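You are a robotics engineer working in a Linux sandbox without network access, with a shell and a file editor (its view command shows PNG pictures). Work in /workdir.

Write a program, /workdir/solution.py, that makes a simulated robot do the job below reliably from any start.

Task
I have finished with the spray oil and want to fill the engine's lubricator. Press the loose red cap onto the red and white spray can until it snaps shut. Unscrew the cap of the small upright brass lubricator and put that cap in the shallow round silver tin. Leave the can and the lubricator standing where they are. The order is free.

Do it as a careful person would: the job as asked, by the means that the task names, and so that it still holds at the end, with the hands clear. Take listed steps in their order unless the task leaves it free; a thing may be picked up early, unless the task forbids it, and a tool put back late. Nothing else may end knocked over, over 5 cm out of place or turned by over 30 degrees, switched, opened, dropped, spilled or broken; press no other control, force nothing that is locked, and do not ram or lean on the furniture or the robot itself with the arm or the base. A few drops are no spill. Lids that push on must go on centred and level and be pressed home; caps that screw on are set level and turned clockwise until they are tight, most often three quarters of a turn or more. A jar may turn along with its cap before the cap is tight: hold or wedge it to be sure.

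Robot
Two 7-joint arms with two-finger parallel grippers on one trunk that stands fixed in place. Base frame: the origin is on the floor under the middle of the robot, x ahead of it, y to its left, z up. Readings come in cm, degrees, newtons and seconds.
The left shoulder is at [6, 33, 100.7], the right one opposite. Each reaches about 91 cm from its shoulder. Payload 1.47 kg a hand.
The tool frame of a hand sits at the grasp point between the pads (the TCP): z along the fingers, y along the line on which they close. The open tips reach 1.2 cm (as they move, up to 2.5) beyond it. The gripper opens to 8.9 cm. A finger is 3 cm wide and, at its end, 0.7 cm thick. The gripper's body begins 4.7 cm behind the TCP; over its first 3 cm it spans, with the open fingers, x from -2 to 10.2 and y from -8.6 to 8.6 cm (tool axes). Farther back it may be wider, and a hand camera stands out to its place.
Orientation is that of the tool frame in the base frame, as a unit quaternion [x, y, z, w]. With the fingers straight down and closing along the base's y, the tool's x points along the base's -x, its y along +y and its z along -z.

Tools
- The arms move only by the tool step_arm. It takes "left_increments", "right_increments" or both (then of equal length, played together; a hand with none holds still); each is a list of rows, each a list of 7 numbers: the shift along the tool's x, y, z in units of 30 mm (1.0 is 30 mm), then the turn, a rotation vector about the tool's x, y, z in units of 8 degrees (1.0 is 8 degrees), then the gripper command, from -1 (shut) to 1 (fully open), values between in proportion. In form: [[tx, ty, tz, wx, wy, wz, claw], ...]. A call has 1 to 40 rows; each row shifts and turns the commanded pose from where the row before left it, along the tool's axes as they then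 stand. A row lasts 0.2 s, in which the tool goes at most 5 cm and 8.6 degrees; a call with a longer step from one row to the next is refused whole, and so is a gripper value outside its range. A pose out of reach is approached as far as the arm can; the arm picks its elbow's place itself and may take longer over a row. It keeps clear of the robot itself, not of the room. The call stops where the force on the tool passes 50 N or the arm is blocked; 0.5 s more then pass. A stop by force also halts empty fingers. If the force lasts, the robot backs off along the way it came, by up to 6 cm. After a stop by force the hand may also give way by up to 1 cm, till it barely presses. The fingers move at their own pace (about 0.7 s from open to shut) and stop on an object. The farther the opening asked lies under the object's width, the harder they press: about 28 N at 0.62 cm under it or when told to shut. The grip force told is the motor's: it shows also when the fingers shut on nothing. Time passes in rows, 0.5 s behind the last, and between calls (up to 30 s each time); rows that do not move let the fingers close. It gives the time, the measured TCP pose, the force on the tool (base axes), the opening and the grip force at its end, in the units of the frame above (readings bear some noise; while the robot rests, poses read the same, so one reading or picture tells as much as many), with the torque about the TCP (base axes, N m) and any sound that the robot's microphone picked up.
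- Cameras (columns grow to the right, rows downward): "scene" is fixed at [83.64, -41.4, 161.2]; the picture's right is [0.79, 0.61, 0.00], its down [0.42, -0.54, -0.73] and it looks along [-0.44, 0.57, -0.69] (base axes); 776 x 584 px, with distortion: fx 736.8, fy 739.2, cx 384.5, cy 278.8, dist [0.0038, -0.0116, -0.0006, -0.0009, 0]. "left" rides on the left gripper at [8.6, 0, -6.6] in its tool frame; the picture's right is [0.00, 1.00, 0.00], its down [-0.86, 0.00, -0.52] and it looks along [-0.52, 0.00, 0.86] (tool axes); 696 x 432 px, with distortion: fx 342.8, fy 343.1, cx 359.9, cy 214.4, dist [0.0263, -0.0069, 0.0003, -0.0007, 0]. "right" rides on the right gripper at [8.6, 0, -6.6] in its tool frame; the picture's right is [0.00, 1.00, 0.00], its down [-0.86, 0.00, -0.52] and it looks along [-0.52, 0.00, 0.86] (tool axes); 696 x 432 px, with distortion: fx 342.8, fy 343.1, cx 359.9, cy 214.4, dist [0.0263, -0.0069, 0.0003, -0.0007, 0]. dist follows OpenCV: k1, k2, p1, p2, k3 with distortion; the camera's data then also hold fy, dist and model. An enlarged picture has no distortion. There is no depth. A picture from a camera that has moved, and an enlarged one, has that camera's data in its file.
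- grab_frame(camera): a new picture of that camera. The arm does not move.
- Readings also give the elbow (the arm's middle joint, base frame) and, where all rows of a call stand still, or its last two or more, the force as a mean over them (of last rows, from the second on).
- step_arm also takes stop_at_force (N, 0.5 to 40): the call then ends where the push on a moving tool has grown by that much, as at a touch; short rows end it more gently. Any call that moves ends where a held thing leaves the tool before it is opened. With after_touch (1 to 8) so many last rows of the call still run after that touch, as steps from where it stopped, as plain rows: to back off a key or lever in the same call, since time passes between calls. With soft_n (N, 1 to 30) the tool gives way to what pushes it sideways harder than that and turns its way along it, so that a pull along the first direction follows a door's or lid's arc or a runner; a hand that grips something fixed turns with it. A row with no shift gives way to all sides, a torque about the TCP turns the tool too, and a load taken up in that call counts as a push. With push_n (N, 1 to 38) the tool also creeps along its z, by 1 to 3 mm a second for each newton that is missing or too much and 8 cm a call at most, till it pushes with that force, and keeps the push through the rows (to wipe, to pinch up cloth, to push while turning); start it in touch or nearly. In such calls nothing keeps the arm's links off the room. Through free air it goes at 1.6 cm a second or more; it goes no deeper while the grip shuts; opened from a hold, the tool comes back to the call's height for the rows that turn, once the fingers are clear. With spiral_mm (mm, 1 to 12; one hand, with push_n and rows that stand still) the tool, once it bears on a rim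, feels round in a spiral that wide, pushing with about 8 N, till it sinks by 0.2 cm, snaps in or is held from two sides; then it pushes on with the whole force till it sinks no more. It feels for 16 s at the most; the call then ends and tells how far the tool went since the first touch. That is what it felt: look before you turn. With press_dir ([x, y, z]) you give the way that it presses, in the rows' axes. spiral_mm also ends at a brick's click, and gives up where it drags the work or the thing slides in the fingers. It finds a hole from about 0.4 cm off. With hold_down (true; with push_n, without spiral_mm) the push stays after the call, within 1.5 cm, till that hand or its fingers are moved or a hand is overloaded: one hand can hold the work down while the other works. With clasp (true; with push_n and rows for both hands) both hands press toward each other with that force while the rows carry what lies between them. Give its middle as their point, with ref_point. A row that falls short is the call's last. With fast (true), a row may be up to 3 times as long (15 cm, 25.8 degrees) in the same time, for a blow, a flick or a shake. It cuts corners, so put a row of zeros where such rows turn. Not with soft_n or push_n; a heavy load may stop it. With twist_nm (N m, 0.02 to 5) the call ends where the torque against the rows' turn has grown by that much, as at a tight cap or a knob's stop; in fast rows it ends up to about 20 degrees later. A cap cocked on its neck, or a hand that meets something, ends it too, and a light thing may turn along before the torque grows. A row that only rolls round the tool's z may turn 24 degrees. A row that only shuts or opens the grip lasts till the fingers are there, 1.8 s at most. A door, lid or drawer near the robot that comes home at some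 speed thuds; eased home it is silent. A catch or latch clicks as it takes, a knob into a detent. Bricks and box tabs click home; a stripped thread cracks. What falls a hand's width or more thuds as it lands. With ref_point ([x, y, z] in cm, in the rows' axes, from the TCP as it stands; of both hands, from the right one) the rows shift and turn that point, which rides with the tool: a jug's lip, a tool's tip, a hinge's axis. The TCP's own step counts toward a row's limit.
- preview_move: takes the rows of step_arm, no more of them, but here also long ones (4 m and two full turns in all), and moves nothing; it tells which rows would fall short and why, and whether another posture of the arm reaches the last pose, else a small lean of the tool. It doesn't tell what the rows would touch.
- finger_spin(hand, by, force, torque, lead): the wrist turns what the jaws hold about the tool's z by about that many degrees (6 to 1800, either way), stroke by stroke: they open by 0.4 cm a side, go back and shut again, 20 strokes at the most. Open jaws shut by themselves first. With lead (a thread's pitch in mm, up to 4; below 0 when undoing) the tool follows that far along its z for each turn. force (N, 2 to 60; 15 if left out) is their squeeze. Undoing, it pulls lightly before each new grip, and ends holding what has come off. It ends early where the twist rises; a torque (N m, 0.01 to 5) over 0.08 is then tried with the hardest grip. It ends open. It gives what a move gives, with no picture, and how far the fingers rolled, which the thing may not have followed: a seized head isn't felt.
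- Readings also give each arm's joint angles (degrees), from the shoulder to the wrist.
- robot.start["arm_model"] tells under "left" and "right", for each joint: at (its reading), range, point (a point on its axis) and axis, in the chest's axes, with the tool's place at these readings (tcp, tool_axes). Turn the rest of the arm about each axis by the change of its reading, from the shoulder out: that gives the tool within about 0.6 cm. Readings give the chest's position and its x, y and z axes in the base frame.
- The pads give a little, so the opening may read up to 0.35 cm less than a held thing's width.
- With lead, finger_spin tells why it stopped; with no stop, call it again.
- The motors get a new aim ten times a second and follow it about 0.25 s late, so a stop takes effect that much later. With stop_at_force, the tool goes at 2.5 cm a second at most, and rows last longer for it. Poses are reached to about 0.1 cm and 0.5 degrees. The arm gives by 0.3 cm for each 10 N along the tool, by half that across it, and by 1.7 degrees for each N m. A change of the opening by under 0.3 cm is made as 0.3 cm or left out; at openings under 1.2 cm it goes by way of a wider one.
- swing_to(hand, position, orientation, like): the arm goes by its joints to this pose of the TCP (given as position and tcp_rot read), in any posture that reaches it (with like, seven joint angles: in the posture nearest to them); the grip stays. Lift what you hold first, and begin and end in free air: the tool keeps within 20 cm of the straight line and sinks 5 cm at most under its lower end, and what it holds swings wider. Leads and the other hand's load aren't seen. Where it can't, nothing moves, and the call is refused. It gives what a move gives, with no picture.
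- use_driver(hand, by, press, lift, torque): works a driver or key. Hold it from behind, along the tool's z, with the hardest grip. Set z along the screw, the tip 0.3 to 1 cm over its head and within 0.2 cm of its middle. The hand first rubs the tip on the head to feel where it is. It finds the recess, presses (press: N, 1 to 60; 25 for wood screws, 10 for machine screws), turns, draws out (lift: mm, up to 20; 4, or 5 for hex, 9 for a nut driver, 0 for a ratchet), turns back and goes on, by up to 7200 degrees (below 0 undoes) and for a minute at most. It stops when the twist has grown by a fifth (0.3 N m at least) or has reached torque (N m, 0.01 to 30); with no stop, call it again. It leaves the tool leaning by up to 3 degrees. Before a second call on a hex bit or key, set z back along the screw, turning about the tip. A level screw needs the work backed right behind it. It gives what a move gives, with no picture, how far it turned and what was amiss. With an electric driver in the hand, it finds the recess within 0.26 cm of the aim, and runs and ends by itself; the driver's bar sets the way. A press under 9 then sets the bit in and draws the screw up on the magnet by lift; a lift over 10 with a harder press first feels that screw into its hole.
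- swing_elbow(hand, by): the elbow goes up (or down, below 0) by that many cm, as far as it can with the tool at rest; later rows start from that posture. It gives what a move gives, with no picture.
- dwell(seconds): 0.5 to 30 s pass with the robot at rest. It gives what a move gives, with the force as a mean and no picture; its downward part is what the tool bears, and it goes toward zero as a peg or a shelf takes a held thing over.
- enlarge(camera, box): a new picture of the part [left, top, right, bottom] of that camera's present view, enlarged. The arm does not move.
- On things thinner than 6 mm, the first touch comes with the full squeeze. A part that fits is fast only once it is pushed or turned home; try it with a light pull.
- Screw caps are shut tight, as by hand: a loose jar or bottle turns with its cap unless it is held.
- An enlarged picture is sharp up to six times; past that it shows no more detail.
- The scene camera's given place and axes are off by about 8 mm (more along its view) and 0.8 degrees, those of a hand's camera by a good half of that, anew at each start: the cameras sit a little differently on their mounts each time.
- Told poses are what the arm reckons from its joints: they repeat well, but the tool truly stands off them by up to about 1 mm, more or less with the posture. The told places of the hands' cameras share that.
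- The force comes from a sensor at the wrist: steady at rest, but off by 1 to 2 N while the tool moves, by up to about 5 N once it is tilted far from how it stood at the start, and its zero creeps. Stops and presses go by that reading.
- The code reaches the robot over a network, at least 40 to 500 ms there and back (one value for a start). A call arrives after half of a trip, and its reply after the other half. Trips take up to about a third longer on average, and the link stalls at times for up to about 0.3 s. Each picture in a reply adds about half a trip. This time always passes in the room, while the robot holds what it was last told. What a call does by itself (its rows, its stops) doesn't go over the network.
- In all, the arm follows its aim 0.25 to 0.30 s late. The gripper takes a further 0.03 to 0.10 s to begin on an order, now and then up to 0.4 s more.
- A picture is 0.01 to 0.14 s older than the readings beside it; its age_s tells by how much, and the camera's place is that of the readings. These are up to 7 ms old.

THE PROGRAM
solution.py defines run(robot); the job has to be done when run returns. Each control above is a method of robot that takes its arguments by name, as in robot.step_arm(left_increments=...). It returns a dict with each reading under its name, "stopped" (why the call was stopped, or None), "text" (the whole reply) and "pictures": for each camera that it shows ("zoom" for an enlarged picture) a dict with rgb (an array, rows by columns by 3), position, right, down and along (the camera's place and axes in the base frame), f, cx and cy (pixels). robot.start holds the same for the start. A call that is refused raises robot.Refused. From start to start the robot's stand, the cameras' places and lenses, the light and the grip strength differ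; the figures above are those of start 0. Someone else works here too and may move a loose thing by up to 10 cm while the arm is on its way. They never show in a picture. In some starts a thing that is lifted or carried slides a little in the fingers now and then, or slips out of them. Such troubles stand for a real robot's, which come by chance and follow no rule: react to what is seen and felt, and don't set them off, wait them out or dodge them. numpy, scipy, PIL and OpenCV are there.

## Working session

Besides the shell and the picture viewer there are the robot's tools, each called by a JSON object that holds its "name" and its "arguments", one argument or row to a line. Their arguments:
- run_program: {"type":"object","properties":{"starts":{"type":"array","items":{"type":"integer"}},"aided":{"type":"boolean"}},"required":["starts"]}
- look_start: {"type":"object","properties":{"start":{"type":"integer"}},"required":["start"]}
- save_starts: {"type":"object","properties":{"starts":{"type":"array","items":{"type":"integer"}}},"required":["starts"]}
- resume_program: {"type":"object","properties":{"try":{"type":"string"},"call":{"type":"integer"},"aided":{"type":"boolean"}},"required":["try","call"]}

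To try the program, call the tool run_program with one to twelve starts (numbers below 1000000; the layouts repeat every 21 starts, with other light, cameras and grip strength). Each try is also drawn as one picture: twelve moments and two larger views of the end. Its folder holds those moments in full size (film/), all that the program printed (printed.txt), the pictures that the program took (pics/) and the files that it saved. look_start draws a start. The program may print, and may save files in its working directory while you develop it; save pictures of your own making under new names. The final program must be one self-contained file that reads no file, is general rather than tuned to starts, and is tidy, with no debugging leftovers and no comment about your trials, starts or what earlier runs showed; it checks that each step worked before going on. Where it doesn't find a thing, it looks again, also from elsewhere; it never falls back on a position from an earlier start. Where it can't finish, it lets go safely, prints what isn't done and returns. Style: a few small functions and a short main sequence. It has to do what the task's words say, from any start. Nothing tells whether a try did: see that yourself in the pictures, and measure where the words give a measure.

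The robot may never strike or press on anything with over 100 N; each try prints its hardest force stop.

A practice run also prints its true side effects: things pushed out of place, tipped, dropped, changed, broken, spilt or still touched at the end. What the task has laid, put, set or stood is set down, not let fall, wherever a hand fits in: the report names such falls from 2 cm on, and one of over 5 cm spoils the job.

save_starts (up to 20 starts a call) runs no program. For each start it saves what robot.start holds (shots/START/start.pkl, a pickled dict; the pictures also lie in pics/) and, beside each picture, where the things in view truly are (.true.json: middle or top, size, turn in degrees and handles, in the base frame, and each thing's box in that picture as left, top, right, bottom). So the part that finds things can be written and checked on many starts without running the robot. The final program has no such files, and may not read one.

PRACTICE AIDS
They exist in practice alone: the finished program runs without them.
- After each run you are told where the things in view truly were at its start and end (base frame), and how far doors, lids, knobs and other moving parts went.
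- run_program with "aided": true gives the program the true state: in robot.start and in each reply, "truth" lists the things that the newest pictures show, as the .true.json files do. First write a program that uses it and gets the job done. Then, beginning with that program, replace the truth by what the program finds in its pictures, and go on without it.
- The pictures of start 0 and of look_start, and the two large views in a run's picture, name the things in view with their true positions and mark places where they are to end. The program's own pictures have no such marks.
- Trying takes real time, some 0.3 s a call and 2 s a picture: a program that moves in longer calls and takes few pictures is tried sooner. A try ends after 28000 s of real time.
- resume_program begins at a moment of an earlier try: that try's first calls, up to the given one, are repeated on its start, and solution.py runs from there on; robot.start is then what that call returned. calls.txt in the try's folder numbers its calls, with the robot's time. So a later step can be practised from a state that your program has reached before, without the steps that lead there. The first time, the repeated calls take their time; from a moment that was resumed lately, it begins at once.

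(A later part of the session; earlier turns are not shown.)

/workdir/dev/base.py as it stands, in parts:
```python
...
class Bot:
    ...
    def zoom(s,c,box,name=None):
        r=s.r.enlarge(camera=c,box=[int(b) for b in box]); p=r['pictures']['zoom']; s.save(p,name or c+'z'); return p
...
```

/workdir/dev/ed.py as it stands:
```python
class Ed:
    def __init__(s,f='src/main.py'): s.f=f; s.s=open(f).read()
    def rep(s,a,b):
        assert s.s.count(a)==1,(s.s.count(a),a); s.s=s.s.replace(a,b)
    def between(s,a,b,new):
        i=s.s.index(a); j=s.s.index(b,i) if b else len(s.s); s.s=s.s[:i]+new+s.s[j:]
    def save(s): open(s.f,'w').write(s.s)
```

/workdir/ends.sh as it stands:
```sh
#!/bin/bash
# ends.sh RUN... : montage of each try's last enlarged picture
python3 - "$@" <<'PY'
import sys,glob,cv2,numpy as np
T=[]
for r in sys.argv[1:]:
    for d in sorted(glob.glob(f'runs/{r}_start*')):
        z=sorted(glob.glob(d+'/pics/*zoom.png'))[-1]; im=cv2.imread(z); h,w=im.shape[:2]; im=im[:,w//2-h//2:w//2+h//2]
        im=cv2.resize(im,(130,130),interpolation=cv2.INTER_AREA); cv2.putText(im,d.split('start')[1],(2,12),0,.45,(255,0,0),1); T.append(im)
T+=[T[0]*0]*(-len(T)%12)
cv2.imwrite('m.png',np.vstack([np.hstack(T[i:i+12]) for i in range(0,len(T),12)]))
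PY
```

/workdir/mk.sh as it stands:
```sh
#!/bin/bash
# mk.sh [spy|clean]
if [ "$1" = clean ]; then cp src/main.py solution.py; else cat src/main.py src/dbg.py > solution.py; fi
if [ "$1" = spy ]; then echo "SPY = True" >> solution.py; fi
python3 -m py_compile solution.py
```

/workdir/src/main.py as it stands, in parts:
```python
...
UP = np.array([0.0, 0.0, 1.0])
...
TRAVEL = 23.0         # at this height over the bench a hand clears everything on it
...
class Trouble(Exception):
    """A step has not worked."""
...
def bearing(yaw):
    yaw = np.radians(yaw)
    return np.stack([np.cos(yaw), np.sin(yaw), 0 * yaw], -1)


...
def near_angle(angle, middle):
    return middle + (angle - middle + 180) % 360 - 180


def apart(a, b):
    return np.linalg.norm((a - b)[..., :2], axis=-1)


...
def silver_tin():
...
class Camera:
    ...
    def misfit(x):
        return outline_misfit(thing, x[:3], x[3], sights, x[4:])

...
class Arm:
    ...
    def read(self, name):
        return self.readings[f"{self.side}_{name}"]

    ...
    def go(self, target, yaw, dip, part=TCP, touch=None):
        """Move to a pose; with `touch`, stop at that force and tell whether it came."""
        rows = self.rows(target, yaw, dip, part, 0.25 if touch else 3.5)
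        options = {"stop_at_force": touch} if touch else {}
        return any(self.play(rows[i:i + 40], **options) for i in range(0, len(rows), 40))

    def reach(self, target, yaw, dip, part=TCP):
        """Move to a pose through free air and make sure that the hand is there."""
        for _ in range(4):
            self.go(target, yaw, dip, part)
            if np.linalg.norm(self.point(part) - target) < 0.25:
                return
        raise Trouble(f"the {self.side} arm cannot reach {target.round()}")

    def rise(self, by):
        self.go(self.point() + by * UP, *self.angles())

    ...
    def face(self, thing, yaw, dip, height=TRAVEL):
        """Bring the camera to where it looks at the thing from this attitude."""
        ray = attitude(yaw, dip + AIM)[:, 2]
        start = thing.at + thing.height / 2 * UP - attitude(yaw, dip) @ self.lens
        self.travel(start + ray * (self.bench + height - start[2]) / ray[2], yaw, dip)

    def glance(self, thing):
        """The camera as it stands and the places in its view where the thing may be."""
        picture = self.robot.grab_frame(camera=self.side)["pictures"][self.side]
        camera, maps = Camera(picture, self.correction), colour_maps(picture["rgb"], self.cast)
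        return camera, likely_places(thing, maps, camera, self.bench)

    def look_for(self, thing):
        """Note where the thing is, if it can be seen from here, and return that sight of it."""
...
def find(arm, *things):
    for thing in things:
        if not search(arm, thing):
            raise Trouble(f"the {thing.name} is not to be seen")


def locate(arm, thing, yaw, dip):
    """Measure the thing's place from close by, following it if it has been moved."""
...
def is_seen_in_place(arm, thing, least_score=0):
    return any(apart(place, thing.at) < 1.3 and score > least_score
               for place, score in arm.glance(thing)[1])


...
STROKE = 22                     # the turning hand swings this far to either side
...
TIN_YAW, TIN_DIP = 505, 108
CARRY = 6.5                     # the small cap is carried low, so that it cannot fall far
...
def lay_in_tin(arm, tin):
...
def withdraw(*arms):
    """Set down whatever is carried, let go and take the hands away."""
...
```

{"name": "run_program", "arguments": {
  "starts": [0,1,2,3,4,5,6,7,8,9],
  "aided": true
}}

```text
start 0: the program ran to its end; ended at 390 s after 278 calls; force stops 0; side effects: brass oiler/cap tipped; picture: runs/041_start0/film.png
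truly, at the start (base frame, cm): penetrating oil can middle [57.5, -5.0, 96.1], turned -90.0 degrees; brass lubricator middle [57.5, 14.4, 89.7], turned -90.0 degrees; lid middle [59.0, -17.0, 90.3], turned -90.0 degrees; lubricator cap middle [57.5, 15.0, 91.8], turned -90.0 degrees
truly, at the end (base frame, cm): penetrating oil can middle [57.6, -5.0, 96.1], turned -90.0 degrees; brass lubricator middle [58.0, 14.4, 89.7], turned -97.0 degrees; lid middle [57.6, -5.0, 103.3], turned -91.0 degrees; 5 BA spanner middle [70.0, -38.0, 88.1], turned -20.0 degrees; 7 BA spanner middle [70.5, -41.5, 88.1], turned -8.0 degrees; brass pump eccentric middle [71.0, -23.6, 89.0], turned 60.0 degrees; pump strap cap middle [71.0, -23.5, 88.4], turned -124.0 degrees; nut tin middle [69.8, 20.8, 88.8], turned -90.0 degrees; lubricator cap middle [70.0, 20.7, 88.6], turned 135.0 degrees; second big end nut middle [73.9, 33.3, 88.9], turned -76.0 degrees
left [71. 19. 95.] ([60.2, 26.2, 88.5], 180)
Trouble: injected

start 1: the program ran to its end; ended at 783 s after 432 calls; force stops 0; side effects: none; picture: runs/041_start1/film.png
truly, at the start (base frame, cm): penetrating oil can middle [57.5, 0.0, 96.1], turned -90.0 degrees; brass lubricator middle [57.5, 19.4, 89.7], turned -90.0 degrees; lid middle [59.0, -12.0, 90.3], turned -90.0 degrees; lubricator cap middle [57.5, 20.0, 91.8], turned -90.0 degrees
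truly, at the end (base frame, cm): penetrating oil can middle [57.5, 0.0, 96.1], turned -90.0 degrees; brass lubricator middle [57.6, 19.6, 89.7], turned -97.0 degrees; lubricator cap middle [57.9, 20.7, 91.9], turned -71.0 degrees; lid middle [57.5, 0.0, 103.3], turned -91.0 degrees; nut tin middle [69.5, 26.0, 88.8], turned -90.0 degrees; 5 BA spanner middle [70.0, -33.0, 88.1], turned -20.0 degrees; 7 BA spanner middle [70.5, -36.5, 88.1], turned -8.0 degrees; oil brush middle [60.5, -58.5, 88.5], turned -78.0 degrees
truly, parts that move: strap liner turns from 0 (shut) to 360 (open) degrees: 0 at the start, 0 to 0 on the way, 0 at the end
left [62. 27. 94.] ([57.8, 20.6, 92.0], 1)
Trouble: injected
Trouble: the lubricator is not to be seen
Trouble: the lubricator is not to be seen
Trouble: the lubricator is not to be seen
Trouble: the lubricator is not to be seen
Not done: the lubricator's cap is not in the tin

start 2: the program ran to its end; ended at 432 s after 271 calls; force stops 0; side effects: brass oiler/cap tipped; picture: runs/041_start2/film.png
truly, at the start (base frame, cm): penetrating oil can middle [62.5, -5.0, 96.1], turned -90.0 degrees; brass lubricator middle [62.5, 14.4, 89.7], turned -90.0 degrees; lubricator cap middle [62.5, 15.0, 91.8], turned -90.0 degrees
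truly, at the end (base frame, cm): penetrating oil can middle [62.5, -5.0, 96.1], turned -90.0 degrees; brass lubricator middle [62.4, 14.7, 89.7], turned -96.0 degrees; lid middle [62.5, -5.0, 103.3], turned -91.0 degrees
truly, parts that move: pump strap liner turns from 0 (shut) to 360 (open) degrees: 0 at the start, 0 to 0 on the way, 0 at the end
left [74. 21. 94.] ([79.0, 18.0, 88.3], 180)
Trouble: injected

start 3: the program ran to its end; ended at 547 s after 348 calls; force stops 0; side effects: none; picture: runs/041_start3/film.png
truly, at the start (base frame, cm): penetrating oil can middle [57.5, -5.0, 96.1], turned -90.0 degrees; brass lubricator middle [57.5, 14.4, 89.7], turned -90.0 degrees; lubricator cap middle [57.5, 15.0, 91.8], turned -90.0 degrees; lid middle [59.0, -17.0, 90.3], turned -90.0 degrees
truly, at the end (base frame, cm): penetrating oil can middle [57.6, -5.0, 96.1], turned -89.0 degrees; brass lubricator middle [57.3, 15.0, 89.7], turned -103.0 degrees; lid middle [57.6, -5.0, 103.3], turned -92.0 degrees; 5 BA spanner middle [70.0, -38.0, 88.1], turned -20.0 degrees; lubricator cap middle [69.2, 21.5, 88.6], turned 3.0 degrees; 7 BA spanner middle [70.5, -41.5, 88.1], turned -8.0 degrees; nut tin middle [69.6, 21.0, 88.8], turned -89.0 degrees; brass pump eccentric middle [71.0, -23.6, 89.0], turned 60.0 degrees; pump strap cap middle [71.0, -23.5, 88.4], turned -124.0 degrees; second big end nut middle [73.9, 33.3, 88.9], turned -76.0 degrees
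truly, parts that move: pump strap liner turns from 0 (shut) to 360 (open) degrees: 0 at the start, 0 to 0 on the way, 0 at the end
Trouble: a thing has slipped out of the fingers
left [61. 22. 94.] ([57.5, 15.3, 91.9], 0)
Trouble: injected

start 4: the program ran to its end; ended at 355 s after 258 calls; force stops 0; side effects: brass oiler/cap tipped; picture: runs/041_start4/film.png
truly, at the start (base frame, cm): penetrating oil can middle [57.5, 0.0, 96.1], turned -90.0 degrees; brass lubricator middle [57.5, 19.4, 89.7], turned -90.0 degrees; lid middle [59.0, -12.0, 90.3], turned -90.0 degrees; lubricator cap middle [57.5, 20.0, 91.8], turned -90.0 degrees
truly, at the end (base frame, cm): penetrating oil can middle [57.5, 0.0, 96.1], turned -90.0 degrees; brass lubricator middle [57.3, 20.0, 89.7], turned -97.0 degrees; lid middle [57.5, 0.0, 103.3], turned -91.0 degrees; lubricator cap middle [68.4, 27.4, 88.6], turned 138.0 degrees; nut tin middle [69.4, 26.0, 88.8], turned -90.0 degrees; 5 BA spanner middle [70.0, -33.0, 88.1], turned -20.0 degrees; 7 BA spanner middle [70.5, -36.5, 88.1], turned -8.0 degrees; oil brush middle [60.5, -58.5, 88.5], turned -78.0 degrees; second big end nut middle [73.9, 38.3, 88.9], turned -76.0 degrees
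left [73. 24. 94.] ([68.4, 27.4, 88.6], 176)
Trouble: injected

start 5: the program ran to its end; ended at 402 s after 278 calls; force stops 0; side effects: brass oiler/cap tipped; picture: runs/041_start5/film.png
truly, at the start (base frame, cm): penetrating oil can middle [62.5, -5.0, 96.1], turned -90.0 degrees; brass lubricator middle [62.5, 14.4, 89.7], turned -90.0 degrees; lubricator cap middle [62.5, 15.0, 91.8], turned -90.0 degrees
truly, at the end (base frame, cm): penetrating oil can middle [62.4, -5.1, 96.1], turned -90.0 degrees; brass lubricator middle [62.5, 14.5, 89.7], turned -97.0 degrees; lid middle [62.4, -5.1, 103.3], turned -90.0 degrees
left [74. 20. 95.] ([66.7, 26.8, 88.5], 180)
Trouble: injected

start 6: the program ran to its end; ended at 507 s after 315 calls; force stops 0; side effects: none; picture: runs/041_start6/film.png
truly, at the start (base frame, cm): penetrating oil can middle [57.5, -5.0, 96.1], turned -90.0 degrees; brass lubricator middle [57.5, 14.4, 89.7], turned -90.0 degrees; lid middle [59.0, -17.0, 90.3], turned -90.0 degrees; lubricator cap middle [57.5, 15.0, 91.8], turned -90.0 degrees
truly, at the end (base frame, cm): penetrating oil can middle [57.5, -5.0, 96.1], turned -90.0 degrees; brass lubricator middle [57.5, 14.8, 89.7], turned -103.0 degrees; lid middle [57.5, -5.0, 103.3], turned -91.0 degrees; 5 BA spanner middle [70.0, -38.0, 88.1], turned -20.0 degrees; lubricator cap middle [69.2, 21.3, 88.6], turned -8.0 degrees; 7 BA spanner middle [70.5, -41.5, 88.1], turned -8.0 degrees; nut tin middle [69.6, 21.0, 88.8], turned -90.0 degrees; brass pump eccentric middle [71.0, -23.6, 89.0], turned 60.0 degrees; pump strap cap middle [71.0, -23.5, 88.4], turned -124.0 degrees; second big end nut middle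 [73.9, 33.3, 88.9], turned -76.0 degrees
truly, parts that move: pump strap liner turns from 0 (shut) to 360 (open) degrees: 0 at the start, 0 to 0 on the way, 0 at the end; strap liner turns from 0 (shut) to 360 (open) degrees: 0 at the start, 0 to 0 on the way, 0 at the end
left [61. 22. 94.] ([57.6, 15.2, 91.9], 0)
Trouble: injected

start 7: the program ran to its end; ended at 348 s after 256 calls; force stops 0; side effects: brass oiler/cap tipped; picture: runs/041_start7/film.png
truly, at the start (base frame, cm): penetrating oil can middle [57.5, 0.0, 96.1], turned -90.0 degrees; brass lubricator middle [57.5, 19.4, 89.7], turned -90.0 degrees; lubricator cap middle [57.5, 20.0, 91.8], turned -90.0 degrees; lid middle [59.0, -12.0, 90.3], turned -90.0 degrees
truly, at the end (base frame, cm): penetrating oil can middle [57.5, -0.1, 96.1], turned -90.0 degrees; brass lubricator middle [57.5, 19.6, 89.7], turned -96.0 degrees; lid middle [57.5, -0.1, 103.3], turned -91.0 degrees; lubricator cap middle [67.4, 25.9, 88.6], turned -146.0 degrees; nut tin middle [69.2, 25.9, 88.8], turned -91.0 degrees; 5 BA spanner middle [70.0, -33.0, 88.1], turned -20.0 degrees; 7 BA spanner middle [70.5, -36.5, 88.1], turned -8.0 degrees; oil brush middle [60.5, -58.5, 88.5], turned -78.0 degrees; second big end nut middle [73.9, 38.3, 88.9], turned -76.0 degrees
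truly, parts that move: pump strap liner turns from 0 (shut) to 360 (open) degrees: 0 at the start, 0 to 0 on the way, 0 at the end
left [73. 24. 94.] ([67.4, 25.9, 88.6], 176)
Trouble: injected

start 8: the program ran to its end; ended at 390 s after 259 calls; force stops 0; side effects: brass oiler/cap tipped; picture: runs/041_start8/film.png
truly, at the start (base frame, cm): penetrating oil can middle [62.5, -5.0, 96.1], turned -90.0 degrees; brass lubricator middle [62.5, 14.4, 89.7], turned -90.0 degrees; lid middle [64.0, -17.0, 90.3], turned -90.0 degrees; lubricator cap middle [62.5, 15.0, 91.8], turned -90.0 degrees
truly, at the end (base frame, cm): penetrating oil can middle [62.3, -5.2, 96.1], turned -90.0 degrees; brass lubricator middle [62.5, 14.6, 89.7], turned -96.0 degrees; lid middle [62.3, -5.2, 103.3], turned -91.0 degrees
truly, parts that move: pump strap liner turns from 0 (shut) to 360 (open) degrees: 0 at the start, 0 to 0 on the way, 0 at the end
left [78. 18. 94.] ([72.3, 20.8, 89.1], 103)
Trouble: injected

start 9: the program ran to its end; ended at 1248 s after 594 calls; force stops 0; side effects: brass oiler/cap tipped; picture: runs/041_start9/film.png
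truly, at the start (base frame, cm): penetrating oil can middle [57.5, -5.0, 96.1], turned -90.0 degrees; brass lubricator middle [57.5, 14.4, 89.7], turned -90.0 degrees; lubricator cap middle [57.5, 15.0, 91.8], turned -90.0 degrees; lid middle [59.0, -17.0, 90.3], turned -90.0 degrees
truly, at the end (base frame, cm): penetrating oil can middle [57.5, -5.0, 96.1], turned -90.0 degrees; brass lubricator middle [57.5, 14.6, 89.7], turned -98.0 degrees; lid middle [57.2, -12.6, 90.3], turned -95.0 degrees; lubricator cap middle [68.1, 22.3, 88.6], turned 80.0 degrees; 5 BA spanner middle [70.0, -38.0, 88.1], turned -20.0 degrees; 7 BA spanner middle [70.5, -41.5, 88.1], turned -8.0 degrees; nut tin middle [69.4, 21.1, 88.8], turned -90.0 degrees; brass pump eccentric middle [71.0, -23.6, 89.0], turned 60.0 degrees; pump strap cap middle [71.0, -23.5, 88.4], turned -124.0 degrees
truly, parts that move: pump strap liner turns from 0 (shut) to 360 (open) degrees: 0 at the start, 0 to 0 on the way, 0 at the end
Trouble: a thing has slipped out of the fingers
  return _methods._mean(a, axis=axis, dtype=dtype,
  ret = ret.dtype.type(ret / rcount)
Trouble: the red cap cannot be measured
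Trouble: the red cap cannot be measured
Trouble: the red cap cannot be measured
Trouble: the red cap cannot be measured
Not done: the red cap is not snapped onto the spray can
left [73. 18. 94.] ([68.1, 22.3, 88.6], 176)
Trouble: injected
```

```bash
cd /workdir && for s in 3 9; do grep -B3 -m1 "left the tool\|g0.0 " runs/041_start$s/log.txt | cut -c1-260; done; awk '/left the tool/{f=1} f' runs/041_start9/log.txt | cut -c1-130 | head -48
```

```text
47 pick_up_red_cap r n5 [ 58.95 -16.98  96.54] [-125.  110.] F[-0.1, -0.1, 0.6] Mz-0.01 g8.88 J124   
53 pick_up_red_cap r n21 [ 58.93 -16.97  91.6 ] [-125.  110.] F[0.2, 0.1, 0.2] Mz-0.01 g8.88 J119   
55 pick_up_red_cap r n1 [ 58.94 -16.96  91.65] [-126.  110.] F[-0.5, 0.0, 2.6] Mz-0.03 g5.84 J119   lidlid [59.0, -16.9, 90.3] y-91.0 t0 pencan [57.5, -5.0, 96.1] y-90.0 t0 rel [ 0.06  0.06 -1.35]
57 put_red_cap_on r n6 [ 58.97 -16.94 111.04] [-125.  110.] F[0.0, 0.4, 0.0] Mz-0.04 g0.0 J132 STOP stopped in row 6 (right hand): the held thing left the tool; thud lidlid [54.1, -23.3, 90.3] y-94.0 t0 pencan [57.5, -5.0, 96.1] y-90.0 t0 rel [ -4.87  -6.36 -2
51 pick_up_red_cap r n20 [ 59.1  -16.93  91.61] [-125.  110.] F[0.2, -0.7, 0.1] Mz0.04 g8.89 J119   
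53 pick_up_red_cap r n1 [ 59.11 -16.92  91.7 ] [-125.  110.] F[0.2, -0.8, 0.5] Mz0.03 g5.83 J119   lidlid [59.1, -17.0, 90.3] y-91.0 t0 pencan [57.5, -5.0, 96.1] y-90.0 t0 rel [-0.01 -0.08 -1.4 ]
55 put_red_cap_on r n6 [ 59.1  -17.01 110.89] [-125.  110.] F[0.4, -0.5, -0.5] Mz0.03 g5.83 J132   lidlid [59.1, -17.1, 109.5] y-91.0 t1 pencan [57.5, -5.0, 96.1] y-90.0 t0 rel [ 0.   -0.09 -1.39]
58 put_red_cap_on r n4 [ 57.84  -7.02 111.16] [-125.  110.] F[0.2, -0.4, 0.0] Mz0.02 g0.0 J143 STOP stopped in row 4 (right hand): the held thing left the tool; thud lidlid [57.2, -12.6, 90.3] y-95.0 t0 pencan [57.5, -5.0, 96.1] y-90.0 t0 rel [ -0.64  -5.58 -2
58 put_red_cap_on r n4 [ 57.84  -7.02 111.16] [-125.  110.] F[0.2, -0.4, 0.0] Mz0.02 g0.0 J143 STOP stopped in row 4 (right hand):
59 withdraw l n1 [ 40.03  33.98 117.98] [205.  90.] F[0.0, -0.2, 0.1] Mz-0.01 g8.89 J-132   
60 withdraw l n1 [ 40.03  33.98 117.98] [205.  90.] F[0.1, -0.1, 0.1] Mz0.0 g8.89 J-132   
61 withdraw r n1 [ 57.84  -7.04 111.15] [-125.  110.] F[0.2, -0.4, -0.1] Mz0.02 g2.0 J143  thud 
64 withdraw r n10 [ 40.02 -33.95 118.04] [-125.   90.] F[-0.1, 0.2, -0.1] Mz0.0 g2.0 J133  thud 
66 search r n1 [ 40.   -34.04 118.16] [-125.   90.] F[-0.1, 0.3, -0.1] Mz-0.01 g2.0 J133  thud 
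75 search r n40 [ 40.   -34.07 118.08] [155.  90.] F[-0.3, 0.1, 0.1] Mz-0.01 g2.0 J-108  thud 
77 search r n6 [ 47.94 -17.91 119.99] [165. 100.] F[0.3, -0.8, 0.0] Mz0.02 g2.0 J-112  thud 
   measure spray can [1.0, 0.36] True [57.76 -4.69 88.06] 135 misfit 0.005
80 search r n1 [ 48.02 -18.   120.11] [165. 100.] F[0.5, -0.7, 0.0] Mz0.01 g2.0 J-112  thud 
   measure red cap [1.0] True [ 57.35 -12.46  88.06] -2 misfit 0.009
84 locate r n6 [ 39.9  -34.05 118.02] [155.  90.] F[0.1, 0.4, -0.2] Mz0.01 g2.0 J-108  thud 
92 locate r n40 [ 39.97 -34.03 117.98] [-119.   90.] F[-0.2, 0.1, 0.1] Mz-0.01 g2.0 J126  thud 
93 locate r n1 [ 39.98 -34.01 117.98] [-125.   90.] F[0.1, 0.2, 0.0] Mz0.0 g2.0 J133  thud 
96 locate r n9 [ 54.02 -10.19 111.07] [-125.  110.] F[0.4, -0.5, -0.2] Mz0.04 g2.0 J143  thud 
   measure spray can [0.69] False [57.76 -4.69 88.06] 135 misfit 0.469
100 search r n9 [ 39.95 -33.97 117.96] [-125.   90.] F[0.0, 0.2, 0.2] Mz0.0 g2.0 J133  thud 
110 search r n40 [ 39.86 -34.05 117.92] [148.  90.] F[0.0, 0.0, 0.1] Mz0.0 g2.0 J-102  thud 
111 search r n1 [ 39.92 -33.99 117.94] [155.  90.] F[-0.1, 0.0, 0.2] Mz0.0 g2.0 J-108  thud 
113 search r n6 [ 48.02 -18.   120.08] [165. 100.] F[0.8, -0.8, 0.2] Mz0.01 g2.0 J-112  thud 
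   measure spray can [1.0, 0.36] True [57.78 -4.67 88.06] -1 misfit 0.005
117 locate r n6 [ 39.89 -33.96 117.99] [155.  91.] F[0.2, 0.5, 0.0] Mz0.0 g2.0 J-108  thud 
125 locate r n36 [ 39.95 -33.98 117.93] [-90.  90.] F[0.1, 0.2, 0.3] Mz0.0 g2.0 J100  thud 
128 locate r n9 [ 57.72 -11.39 111.12] [-90. 110.] F[-0.2, 0.6, 0.1] Mz-0.02 g2.0 J99  thud 
   measure spray can [0.46] False [57.78 -4.67 88.06] -1 misfit nan
133 search r n9 [ 40.   -33.97 117.89] [-90.  90.] F[0.2, 0.4, 0.1] Mz0.0 g2.0 J101  thud 
141 search r n36 [ 39.99 -33.96 117.91] [155.  90.] F[0.2, 0.3, 0.1] Mz0.0 g2.0 J-108  thud 
143 search r n6 [ 47.94 -17.99 120.05] [165. 100.] F[0.3, -0.7, 0.0] Mz0.02 g2.0 J-112  thud 
   measure spray can [1.0, 0.36] True [57.79 -4.67 88.06] 67 misfit 0.003
147 locate r n6 [ 39.98 -33.92 118.02] [155.  90.] F[0.0, 0.9, 0.0] Mz0.0 g2.0 J-107  thud 
154 locate r n31 [ 40.04 -33.96 118.02] [-56.  90.] F[0.1, 0.2, 0.0] Mz0.0 g2.0 J69  thud 
157 locate r n10 [ 61.42 -10.09 111.02] [-55. 110.] F[-0.8, 1.8, 0.8] Mz0.03 g2.0 J69  thud 
   measure spray can [0.77] False [57.79 -4.67 88.06] 67 misfit 0.232
162 search r n10 [ 40.01 -33.96 118.14] [-55.  90.] F[-0.2, 0.1, 0.3] Mz0.0 g2.0 J70  thud 
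168 search r n31 [ 40.1  -33.9  118.16] [155.  90.] F[0.0, 0.1, 0.1] Mz0.0 g2.0 J-105  thud 
170 search r n6 [ 47.98 -18.   119.94] [165. 100.] F[0.4, -0.5, 0.2] Mz0.01 g2.0 J-109  thud 
   measure spray can [1.0, 0.33] True [57.78 -4.67 88.06] 64 misfit 0.002
174 locate r n6 [ 39.95 -34.07 118.02] [155.  90.] F[0.1, 0.1, 0.1] Mz0.0 g2.0 J-105  thud 
180 locate r n26 [ 40.01 -34.02 117.98] [-20.  90.] F[0.0, 0.4, 0.0] Mz0.0 g2.0 J39  thud 
184 locate r n11 [ 57.87 -13.89 112.93] [-20. 105.] F[-0.6, 1.6, -0.2] Mz0.06 g2.0 J34  thud 
   measure spray can [0.81] True [57.58 -4.91 88.06] 10 misfit 0.006
187 pick_up_red_cap r n1 [ 57.87 -13.89 112.92] [-20. 105.] F[-0.5, 1.6, -0.2] Mz0.05 g8.89 J34  thud 
191 locate r n16 [ 53.99 -17.21 111.07] [-125.  110.] F[0.3, -0.5, -0.2] Mz0.03 g8.89 J143  thud 
   measure red cap [0.92] False [ 57.35 -12.46  88.06] -2 misfit 0.171
195 search r n7 [ 40.02 -34.05 118.12] [-125.   90.] F[0.1, 0.3, 0.0] Mz0.0 g8.89 J145  thud 
204 search r n40 [ 40.08 -34.11 118.04] [155.  90.] F[0.0, -0.3, 0.2] Mz0.01 g8.89 J-88  thud 
206 search r n6 [ 48.03 -17.94 120.14] [165. 100.] F[0.4, -0.8, 0.3] Mz0.02 g8.89 J-99  thud 
   measure red cap [1.0] True [ 57.3  -12.47  88.06] 289 misfit 0.011
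```

```bash
cd /workdir && python3 - <<'EOF'
import sys; sys.path.insert(0,'dev')
from ed import Ed
e=Ed()
e.rep('''    left = misfit(best)
    return best[:3], best[3], best[4:], np.sqrt(np.mean(left[left != 0] ** 2))
''','''    rest = misfit(best)
    rest = rest[rest != 0]
    return best[:3], best[3], best[4:], np.sqrt(np.mean(rest ** 2)) if len(rest) > 4 else np.inf
''')
e.between('def locate(','def calibrate','''def locate(arm, thing, yaw, dip):
    """Measure the thing's place from close by; follow it if it has been moved, and go round it
    if something hides it."""
    turn = 55 * np.sign(arm.middle_yaw - yaw)
    for _ in range(6):
        expected = thing.at
        arm.face(thing, yaw, dip)
        sight = arm.look_for(thing)
        if not sight:
            find(arm, thing)
            yaw = near_angle(yaw + turn, arm.middle_yaw)
        elif apart(thing.at, expected) < 3:
            return sight
    raise Trouble(f"the {thing.name} cannot be measured")


''')
e.save()
EOF
./mk.sh
```

```text
(no output)
```

{"name": "run_program", "arguments": {
  "starts": [3,9,15,50,54,21,27,33,39]
}}

```text
start 3: the program ran to its end; ended at 361 s after 238 calls; force stops 0; side effects: none; picture: runs/042_start3/film.png
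truly, at the start (base frame, cm): penetrating oil can middle [57.5, -5.0, 96.1], turned -90.0 degrees; brass lubricator middle [57.5, 14.4, 89.7], turned -90.0 degrees; lubricator cap middle [57.5, 15.0, 91.8], turned -90.0 degrees; lid middle [59.0, -17.0, 90.3], turned -90.0 degrees
truly, at the end (base frame, cm): penetrating oil can middle [57.5, -5.0, 96.1], turned -90.0 degrees; brass lubricator middle [57.5, 14.6, 89.7], turned -96.0 degrees; lid middle [57.5, -5.0, 103.3], turned -91.0 degrees; 5 BA spanner middle [70.0, -38.0, 88.1], turned -20.0 degrees; lubricator cap middle [69.0, 21.4, 88.6], turned -5.0 degrees; 7 BA spanner middle [70.5, -41.5, 88.1], turned -8.0 degrees; nut tin middle [69.5, 21.0, 88.8], turned -90.0 degrees; brass pump eccentric middle [71.0, -23.6, 89.0], turned 60.0 degrees; pump strap cap middle [71.0, -23.5, 88.4], turned -124.0 degrees; second big end nut middle [73.9, 33.3, 88.9], turned -76.0 degrees
truly, parts that move: pump strap liner turns from 0 (shut) to 360 (open) degrees: 0 at the start, 0 to 0 on the way, 0 at the end

start 9: the program ran to its end; ended at 364 s after 241 calls; force stops 0; side effects: none; picture: runs/042_start9/film.png
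truly, at the start (base frame, cm): penetrating oil can middle [57.5, -5.0, 96.1], turned -90.0 degrees; brass lubricator middle [57.5, 14.4, 89.7], turned -90.0 degrees; lubricator cap middle [57.5, 15.0, 91.8], turned -90.0 degrees; lid middle [59.0, -17.0, 90.3], turned -90.0 degrees
truly, at the end (base frame, cm): penetrating oil can middle [57.4, -5.2, 96.1], turned -90.0 degrees; brass lubricator middle [57.5, 14.7, 89.7], turned -96.0 degrees; lid middle [57.4, -5.2, 103.3], turned -91.0 degrees; 5 BA spanner middle [70.0, -38.0, 88.1], turned -20.0 degrees; lubricator cap middle [68.9, 21.4, 88.6], turned -5.0 degrees; 7 BA spanner middle [70.5, -41.5, 88.1], turned -8.0 degrees; nut tin middle [69.5, 21.0, 88.8], turned -90.0 degrees; brass pump eccentric middle [71.0, -23.6, 89.0], turned 60.0 degrees; pump strap cap middle [71.0, -23.5, 88.4], turned -124.0 degrees; second big end cap middle [74.5, 34.3, 88.8], turned -76.0 degrees

start 15: the program ran to its end; ended at 333 s after 242 calls; force stops 0; side effects: none; picture: runs/042_start15/film.png
truly, at the start (base frame, cm): penetrating oil can middle [62.5, -5.0, 96.1], turned -90.0 degrees; brass lubricator middle [62.5, 14.4, 89.7], turned -90.0 degrees; lubricator cap middle [62.5, 15.0, 91.8], turned -90.0 degrees; lid middle [64.0, -17.0, 90.3], turned -90.0 degrees
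truly, at the end (base frame, cm): penetrating oil can middle [62.4, -5.1, 96.1], turned -90.0 degrees; brass lubricator middle [62.4, 14.6, 89.7], turned -97.0 degrees; lid middle [62.4, -5.1, 103.3], turned -90.0 degrees

start 50: the program ran to its end; ended at 337 s after 242 calls; force stops 0; side effects: none; picture: runs/042_start50/film.png
truly, at the start (base frame, cm): penetrating oil can middle [62.5, -5.0, 96.1], turned -90.0 degrees; brass lubricator middle [62.5, 14.4, 89.7], turned -90.0 degrees; lid middle [64.0, -17.0, 90.3], turned -90.0 degrees; lubricator cap middle [62.5, 15.0, 91.8], turned -90.0 degrees
truly, at the end (base frame, cm): penetrating oil can middle [62.5, -5.0, 96.1], turned -90.0 degrees; brass lubricator middle [62.6, 14.6, 89.7], turned -96.0 degrees; lid middle [62.5, -5.0, 103.3], turned -91.0 degrees

start 54: the program ran to its end; ended at 348 s after 241 calls; force stops 0; side effects: none; picture: runs/042_start54/film.png
truly, at the start (base frame, cm): penetrating oil can middle [57.5, 0.0, 96.1], turned -90.0 degrees; brass lubricator middle [57.5, 19.4, 89.7], turned -90.0 degrees; lid middle [59.0, -12.0, 90.3], turned -90.0 degrees; lubricator cap middle [57.5, 20.0, 91.8], turned -90.0 degrees
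truly, at the end (base frame, cm): penetrating oil can middle [57.3, -0.1, 96.1], turned -91.0 degrees; brass lubricator middle [57.7, 19.7, 89.7], turned -96.0 degrees; lid middle [57.3, -0.1, 103.3], turned -91.0 degrees; lubricator cap middle [69.3, 26.5, 88.6], turned -10.0 degrees; 5 BA spanner middle [70.0, -33.0, 88.1], turned -20.0 degrees; nut tin middle [69.7, 26.0, 88.8], turned -90.0 degrees; 7 BA spanner middle [70.5, -36.5, 88.1], turned -8.0 degrees; oil brush middle [60.5, -58.5, 88.5], turned -78.0 degrees; second big end nut middle [73.9, 38.3, 88.9], turned -76.0 degrees
truly, parts that move: pump strap liner turns from 0 (shut) to 360 (open) degrees: 0 at the start, 0 to 0 on the way, 0 at the end

start 21: the program ran to its end; ended at 335 s after 241 calls; force stops 0; side effects: none; picture: runs/042_start21/film.png
truly, at the start (base frame, cm): penetrating oil can middle [57.5, -5.0, 96.1], turned -90.0 degrees; brass lubricator middle [57.5, 14.4, 89.7], turned -90.0 degrees; lubricator cap middle [57.5, 15.0, 91.8], turned -90.0 degrees; lid middle [59.0, -17.0, 90.3], turned -90.0 degrees
truly, at the end (base frame, cm): penetrating oil can middle [57.5, -5.1, 96.1], turned -90.0 degrees; brass lubricator middle [57.4, 14.7, 89.7], turned -98.0 degrees; lid middle [57.5, -5.1, 103.3], turned -91.0 degrees; 5 BA spanner middle [70.0, -38.0, 88.1], turned -20.0 degrees; lubricator cap middle [68.9, 21.4, 88.6], turned -7.0 degrees; 7 BA spanner middle [70.5, -41.5, 88.1], turned -8.0 degrees; nut tin middle [69.5, 21.0, 88.8], turned -90.0 degrees; brass pump eccentric middle [71.0, -23.6, 89.0], turned 60.0 degrees; pump strap cap middle [71.0, -23.5, 88.4], turned -124.0 degrees; second big end nut middle [73.9, 33.3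, 88.9], turned -76.0 degrees

start 27: the program ran to its end; ended at 477 s after 295 calls; force stops 0; side effects: brass oiler/cap tipped; picture: runs/042_start27/film.png
truly, at the start (base frame, cm): penetrating oil can middle [57.5, -5.0, 96.1], turned -90.0 degrees; brass lubricator middle [57.5, 14.4, 89.7], turned -90.0 degrees; lubricator cap middle [57.5, 15.0, 91.8], turned -90.0 degrees; lid middle [59.0, -17.0, 90.3], turned -90.0 degrees
truly, at the end (base frame, cm): penetrating oil can middle [57.6, -4.9, 96.1], turned -90.0 degrees; brass lubricator middle [57.4, 14.7, 89.7], turned -96.0 degrees; lid middle [57.6, -4.9, 103.3], turned -91.0 degrees; 5 BA spanner middle [70.0, -38.0, 88.1], turned -20.0 degrees; lubricator cap middle [69.3, 20.9, 88.6], turned -168.0 degrees; 7 BA spanner middle [70.5, -41.5, 88.1], turned -8.0 degrees; nut tin middle [69.6, 20.8, 88.8], turned -90.0 degrees; brass pump eccentric middle [71.0, -23.6, 89.0], turned 60.0 degrees; pump strap cap middle [71.0, -23.5, 88.4], turned -124.0 degrees; second big end nut middle [73.9, 33.3, 88.9], turned -76.0 degrees; second big end cap middle [74.5, 34.3, 88.8], turned -76.0 degrees
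Trouble: a thing has slipped out of the fingers
Trouble: a thing has slipped out of the fingers
Trouble: a thing has slipped out of the fingers

start 33: the program ran to its end; ended at 334 s after 239 calls; force stops 0; side effects: none; picture: runs/042_start33/film.png
truly, at the start (base frame, cm): penetrating oil can middle [57.5, 0.0, 96.1], turned -90.0 degrees; brass lubricator middle [57.5, 19.4, 89.7], turned -90.0 degrees; lubricator cap middle [57.5, 20.0, 91.8], turned -90.0 degrees; lid middle [59.0, -12.0, 90.3], turned -90.0 degrees
truly, at the end (base frame, cm): penetrating oil can middle [57.5, -0.1, 96.1], turned -90.0 degrees; brass lubricator middle [57.6, 19.5, 89.7], turned -98.0 degrees; lid middle [57.5, -0.1, 103.3], turned -91.0 degrees; lubricator cap middle [69.5, 26.0, 88.6], turned -8.0 degrees; 5 BA spanner middle [70.0, -33.0, 88.1], turned -20.0 degrees; nut tin middle [69.8, 25.7, 88.8], turned -91.0 degrees; 7 BA spanner middle [70.5, -36.5, 88.1], turned -8.0 degrees; oil brush middle [60.5, -58.5, 88.5], turned -78.0 degrees; second big end nut middle [73.9, 38.3, 88.9], turned -76.0 degrees
truly, parts that move: pump strap liner turns from 0 (shut) to 360 (open) degrees: 0 at the start, 0 to 0 on the way, 0 at the end; strap liner turns from 0 (shut) to 360 (open) degrees: 0 at the start, 0 to 0 on the way, 0 at the end

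start 39: the program ran to its end; ended at 375 s after 242 calls; force stops 0; side effects: none; picture: runs/042_start39/film.png
truly, at the start (base frame, cm): penetrating oil can middle [62.5, -5.0, 96.1], turned -90.0 degrees; brass lubricator middle [62.5, 14.4, 89.7], turned -90.0 degrees; lubricator cap middle [62.5, 15.0, 91.8], turned -90.0 degrees
truly, at the end (base frame, cm): penetrating oil can middle [62.3, -5.3, 96.1], turned -90.0 degrees; brass lubricator middle [62.5, 14.5, 89.7], turned -96.0 degrees; lid middle [62.3, -5.3, 103.3], turned -91.0 degrees
```

```bash
cd /workdir && grep -B2 -A1 "left the tool\|g0.0 " runs/042_start27/log.txt | grep -v withdraw | cut -c1-190; grep "measure lubricator's\|measure red" runs/042_start27/log.txt | cut -c1-110; grep "pick_up_brass\|lay_in" runs/042_start27/log.txt | cut -c1-110; ./ends.sh 042
```

```text
--
392 pick_up_brass_cap l n1 [58.31 28.83 88.07] [505. 108.] F[0.2, 0.6, 0.1] Mz-0.04 g2.0 J130   | o F[0.1, -0.4, 0.3] g6.16 z118.02
393 pick_up_brass_cap l n2 [58.29 28.82 94.56] [505. 108.] F[0.5, 1.1, -0.3] Mz-0.06 g2.0 J137   | o F[0.3, -0.3, 0.1] g6.16 z118.02
394 lay_in_tin l n6 [64.97 24.2  93.19] [505. 108.] F[-0.2, 0.8, 0.7] Mz-0.03 g0.0 J138 STOP stopped in row 3 (left hand): the held thing left the tool;   | o F[0.0, -0.3, 0.1] g6.16 z118.02
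   measure red cap [1.0] True [ 59.74 -17.01  87.11] 69 misfit 0.010
   measure red cap [1.0] True [ 59.92 -17.12  87.29] 3 misfit 0.008
   measure red cap [1.0] True [ 59.31 -17.3   87.14] 128 misfit 0.007
   measure red cap [1.0] True [ 58.92 -17.01  86.96] 75 misfit 0.008
   measure red cap [1.0] True [ 58.68 -16.55  87.09] 222 misfit 0.006
   measure red cap [1.0] True [ 59.52 -16.24  87.27] 5 misfit 0.011
   measure red cap [1.0] True [ 59.05 -16.92  88.04] 4 misfit 0.007
   measure lubricator's cap [1.0] True [58.87 28.37 87.97] -5 misfit 0.029
   measure lubricator's cap [1.0] True [58.98 28.36 87.97] -8 misfit 0.029
   measure lubricator's cap [1.0] True [59.74 25.28 87.97] -3 misfit 0.026
   measure lubricator's cap [1.0, 0.38] True [58.9  25.47 87.97] -4 misfit 0.025
   measure lubricator's cap [1.0] True [69.08 20.91 87.97] 120 misfit 0.049
380 pick_up_brass_cap l n1 [ 53.52  32.19 108.11] [505. 108.] F[0.3, 0.6, 0.3] Mz-0.04 g3.41 J145   | o F[0.1,
383 pick_up_brass_cap l n2 [ 57.66  29.2  108.53] [505. 108.] F[0.1, 0.7, 0.2] Mz-0.05 g3.41 J144   | o F[0.0,
384 pick_up_brass_cap l n5 [58.4  28.8  93.21] [505. 108.] F[0.0, 0.7, 0.7] Mz-0.03 g3.41 J136   | o F[0.2, -0
390 pick_up_brass_cap l n24 [58.34 28.8  87.94] [505. 108.] F[0.0, 0.6, 1.0] Mz-0.04 g3.41 J130 STOP stopped i
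391 pick_up_brass_cap l n1 [58.31 28.83 88.06] [505. 108.] F[0.3, 0.8, 0.4] Mz-0.05 g3.41 J130   | o F[0.1, -0
392 pick_up_brass_cap l n1 [58.31 28.83 88.07] [505. 108.] F[0.2, 0.6, 0.1] Mz-0.04 g2.0 J130   | o F[0.1, -0.
393 pick_up_brass_cap l n2 [58.29 28.82 94.56] [505. 108.] F[0.5, 1.1, -0.3] Mz-0.06 g2.0 J137   | o F[0.3, -0
394 lay_in_tin l n6 [64.97 24.2  93.19] [505. 108.] F[-0.2, 0.8, 0.7] Mz-0.03 g0.0 J138 STOP stopped in row 3 
441 pick_up_brass_cap l n1 [ 54.29  29.14 108.06] [505. 108.] F[0.3, 0.7, 0.4] Mz-0.04 g3.41 J147   | o F[0.0,
443 pick_up_brass_cap l n2 [ 57.71  26.45 108.36] [505. 108.] F[0.2, 0.7, 0.6] Mz-0.04 g3.41 J147   | o F[0.2,
446 pick_up_brass_cap l n5 [58.39 25.86 93.25] [505. 108.] F[0.3, 0.8, 0.4] Mz-0.05 g3.41 J140   | o F[0.0, -0
451 pick_up_brass_cap l n24 [58.3  25.89 87.95] [505. 108.] F[-0.1, 0.5, 0.9] Mz-0.03 g3.41 J135 STOP stopped 
452 pick_up_brass_cap l n1 [58.28 25.9  88.06] [505. 108.] F[0.1, 0.5, 0.3] Mz-0.03 g3.41 J136   | o F[0.1, -0
453 pick_up_brass_cap l n1 [58.3  25.89 88.07] [505. 108.] F[-0.1, 0.5, 0.1] Mz-0.03 g2.0 J136   | o F[0.1, -0
455 pick_up_brass_cap l n2 [58.28 25.85 94.52] [505. 108.] F[-0.2, 0.6, 0.1] Mz-0.04 g2.0 J142   | o F[-0.1, -
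456 lay_in_tin l n5 [72.7  18.85 91.59] [505. 108.] F[0.2, 0.9, 0.4] Mz-0.05 g2.0 J142   | o F[0.1, -0.3, 0.0]
458 lay_in_tin l n2 [68.7  21.3  91.01] [505. 108.] F[0.1, 0.8, 0.3] Mz-0.05 g2.0 J140   | o F[0.1, -0.4, 0.4]
462 lay_in_tin l n14 [68.87 21.41 88.27] [505. 108.] F[0.0, 0.7, 0.7] Mz-0.04 g2.0 J138 STOP stopped in row 14
463 lay_in_tin l n1 [68.87 21.41 88.26] [505. 108.] F[0.3, 0.7, 0.2] Mz-0.04 g2.55 J137   | o F[0.1, -0.3, 0.3
```

View /workdir/m.png

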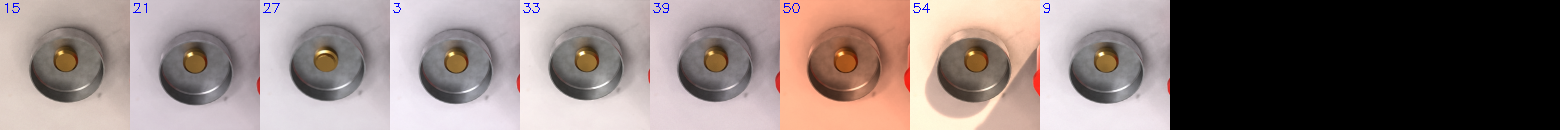

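```bash
cd /workdir && grep -n "left the tool\|g0.0 \|g0.01 " runs/042_start27/log.txt | cut -c1-200; grep -n -B3 -m1 "g0.0" runs/042_start27/log.txt | cut -c1-170;  grep "put_red\|take_cap" runs/042_start27/log.txt | cut -c1-170; ls runs/042_start27/pics/*zoom.png | tail -9
```

```text
201:336 withdraw r n15 [ 52.7    2.42 112.04] [62. 39.] F[2.6, -0.2, 0.5] Mz0.28 g4.21 J-64 STOP stopped in row 4 (left hand): the held thing left the tool;  snap 
202:337 withdraw l n5 [ 61.14  22.18 110.93] [444. 108.] F[0.3, 0.6, -0.1] Mz-0.01 g0.0 J80   
225:394 lay_in_tin l n6 [64.97 24.2  93.19] [505. 108.] F[-0.2, 0.8, 0.7] Mz-0.03 g0.0 J138 STOP stopped in row 3 (left hand): the held thing left the tool;   | o F[0.0, -0.3, 0.1] g6.16 z118.02
199-332 withdraw r n1 [56.59 13.56 90.49] [62. 23.] F[3.3, 0.0, 0.6] Mz0.4 g4.16 J-143  snap 
200-334 withdraw r n6 [ 56.54  13.58 110.18] [62. 24.] F[3.1, -0.2, 0.3] Mz0.39 g4.16 J-98  snap 
201-336 withdraw r n15 [ 52.7    2.42 112.04] [62. 39.] F[2.6, -0.2, 0.5] Mz0.28 g4.21 J-64 STOP stopped in row 4 (left hand): the held thing left the tool;  snap 
202:337 withdraw l n5 [ 61.14  22.18 110.93] [444. 108.] F[0.3, 0.6, -0.1] Mz-0.01 g0.0 J80   
56 put_red_cap_on r n6 [ 59.01 -17.01 110.96] [-125.  110.] F[0.9, 0.0, 0.4] Mz0.05 g5.85 J132   
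58 put_red_cap_on r n4 [ 57.58  -4.77 111.08] [-125.  110.] F[0.9, 0.0, 0.4] Mz0.04 g5.85 J146   
59 put_red_cap_on r n1 [ 57.57  -4.81 108.54] [-125.  110.] F[0.5, -0.3, 0.7] Mz0.04 g6.16 J145   
64 put_red_cap_on r n23 [ 57.61  -4.83 104.72] [-125.  110.] F[0.9, 0.2, 1.2] Mz0.03 g6.47 J143 STOP stopped in row 18 (right hand): the force on the tool change  
66 put_red_cap_on r n17 [ 57.58  -4.83 104.58] [-125.  111.] F[0.8, 0.6, 0.6] Mz0.04 g6.47 J143 STOP stopped in row 9 (right hand): the force on the tool changed snap 
67 put_red_cap_on r n1 [ 57.56  -4.84 104.53] [-125.  110.] F[0.8, 0.0, 0.4] Mz0.03 g8.89 J143  snap 
117 take_cap_off l n6 [ 39.99  34.01 117.89] [485.  91.] F[-0.2, 0.1, -0.4] Mz0.0 g8.89 J137   
330 take_cap_off l n3 [61.19 22.17 94.45] [444. 108.] F[0.3, 0.6, 0.1] Mz0.0 g2.0 J71   
runs/042_start27/pics/123_zoom.png
runs/042_start27/pics/273_zoom.png
runs/042_start27/pics/280_zoom.png
runs/042_start27/pics/283_zoom.png
runs/042_start27/pics/304_zoom.png
runs/042_start27/pics/310_zoom.png
runs/042_start27/pics/314_zoom.png
runs/042_start27/pics/331_zoom.png
runs/042_start27/pics/334_zoom.png
```

```bash
cd /workdir && python3 - <<'EOF'
import glob,cv2,numpy as np
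fs=[f'runs/042_start27/pics/{n}_zoom.png' for n in (273,283,304,314,334)]
for d in ['041_start0','041_start2','041_start4','041_start5','041_start7','041_start8','041_start9','042_start50','042_start54','042_start3','041_start3','041_start6','042_start15']:
    fs.append(sorted(glob.glob(f'runs/{d}/pics/*zoom.png'))[-1])
T=[]
for f in fs:
    im=cv2.imread(f); h,w=im.shape[:2]; r=int(h*.2); im=cv2.resize(im[h//2-r:h//2+r,w//2-r:w//2+r],(200,200),interpolation=cv2.INTER_AREA)
    cv2.putText(im,f[5:].replace('start','').replace('/pics/',' ')[:-9],(2,12),0,.45,(255,0,0),1); T.append(im)
cv2.imwrite('m.png',np.vstack([np.hstack(T[i:i+6]) for i in range(0,18,6)])); print(h,w)
EOF
```

```text
434 696
```

View /workdir/m.png

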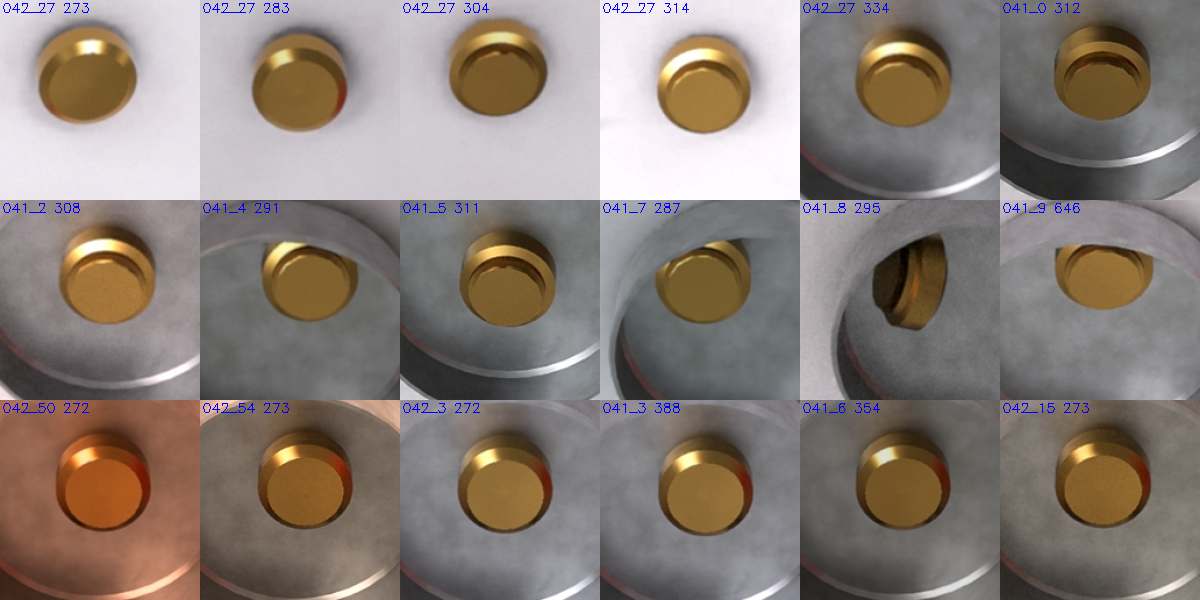

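```bash
cd /workdir && python3 - <<'EOF'
import sys; sys.path.insert(0,'dev')
from ed import Ed
e=Ed()
e.rep('''self.read("finger_gap") < 0.5:
            self.refuge = None
            raise''','''self.read("finger_gap") < 0.5:
            raise''')
e.rep('''        if arm.refuge:
            place''','''        if arm.refuge and arm.read("finger_gap") > 0.5:
            place''')
e.rep('''CARRY = 6.5                     # the small cap is carried low, so that it cannot fall far
''','')
e.rep('''    aside = body.at + 8 * bearing(yaw)
    left.refuge = aside, TIN_YAW, TIN_DIP
    left.go(aside + CARRY * UP, yaw + STROKE, TIN_DIP)
    withdraw(right)
''','''    left.refuge = body.at + 8 * bearing(yaw), TIN_YAW, TIN_DIP
    PEEK(right)
''')
e.rep("    arm.rise(CARRY)\n","    arm.rise(6)\n")
e.rep('''    arm.face(tin, TIN_YAW, TIN_DIP, height=CARRY)
    if not is_seen_in_place(arm, tin):
        locate(arm, tin, TIN_YAW, TIN_DIP)
''','')
e.rep("arm.reach(spot + 2.5 * UP, TIN_YAW","arm.reach(spot + 2 * UP, TIN_YAW")
e.rep('''    lay_in_tin(left, tin)
''','''    lay_in_tin(left, tin)
    withdraw(right)
''')
e.rep("def face(self, thing, yaw, dip, height=TRAVEL):","def face(self, thing, yaw, dip):")
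e.rep("(self.bench + height - start[2])","(self.bench + TRAVEL - start[2])")
e.save()
EOF
cat > dev/x8.py <<'EOF'

def PEEK(right):
    print([(p.round(1).tolist(), round(float(s), 2)) for p, s in right.glance(silver_tin())[1]])
EOF
cat src/main.py dev/x8.py src/dbg.py > solution.py
```

```text
(no output)
```

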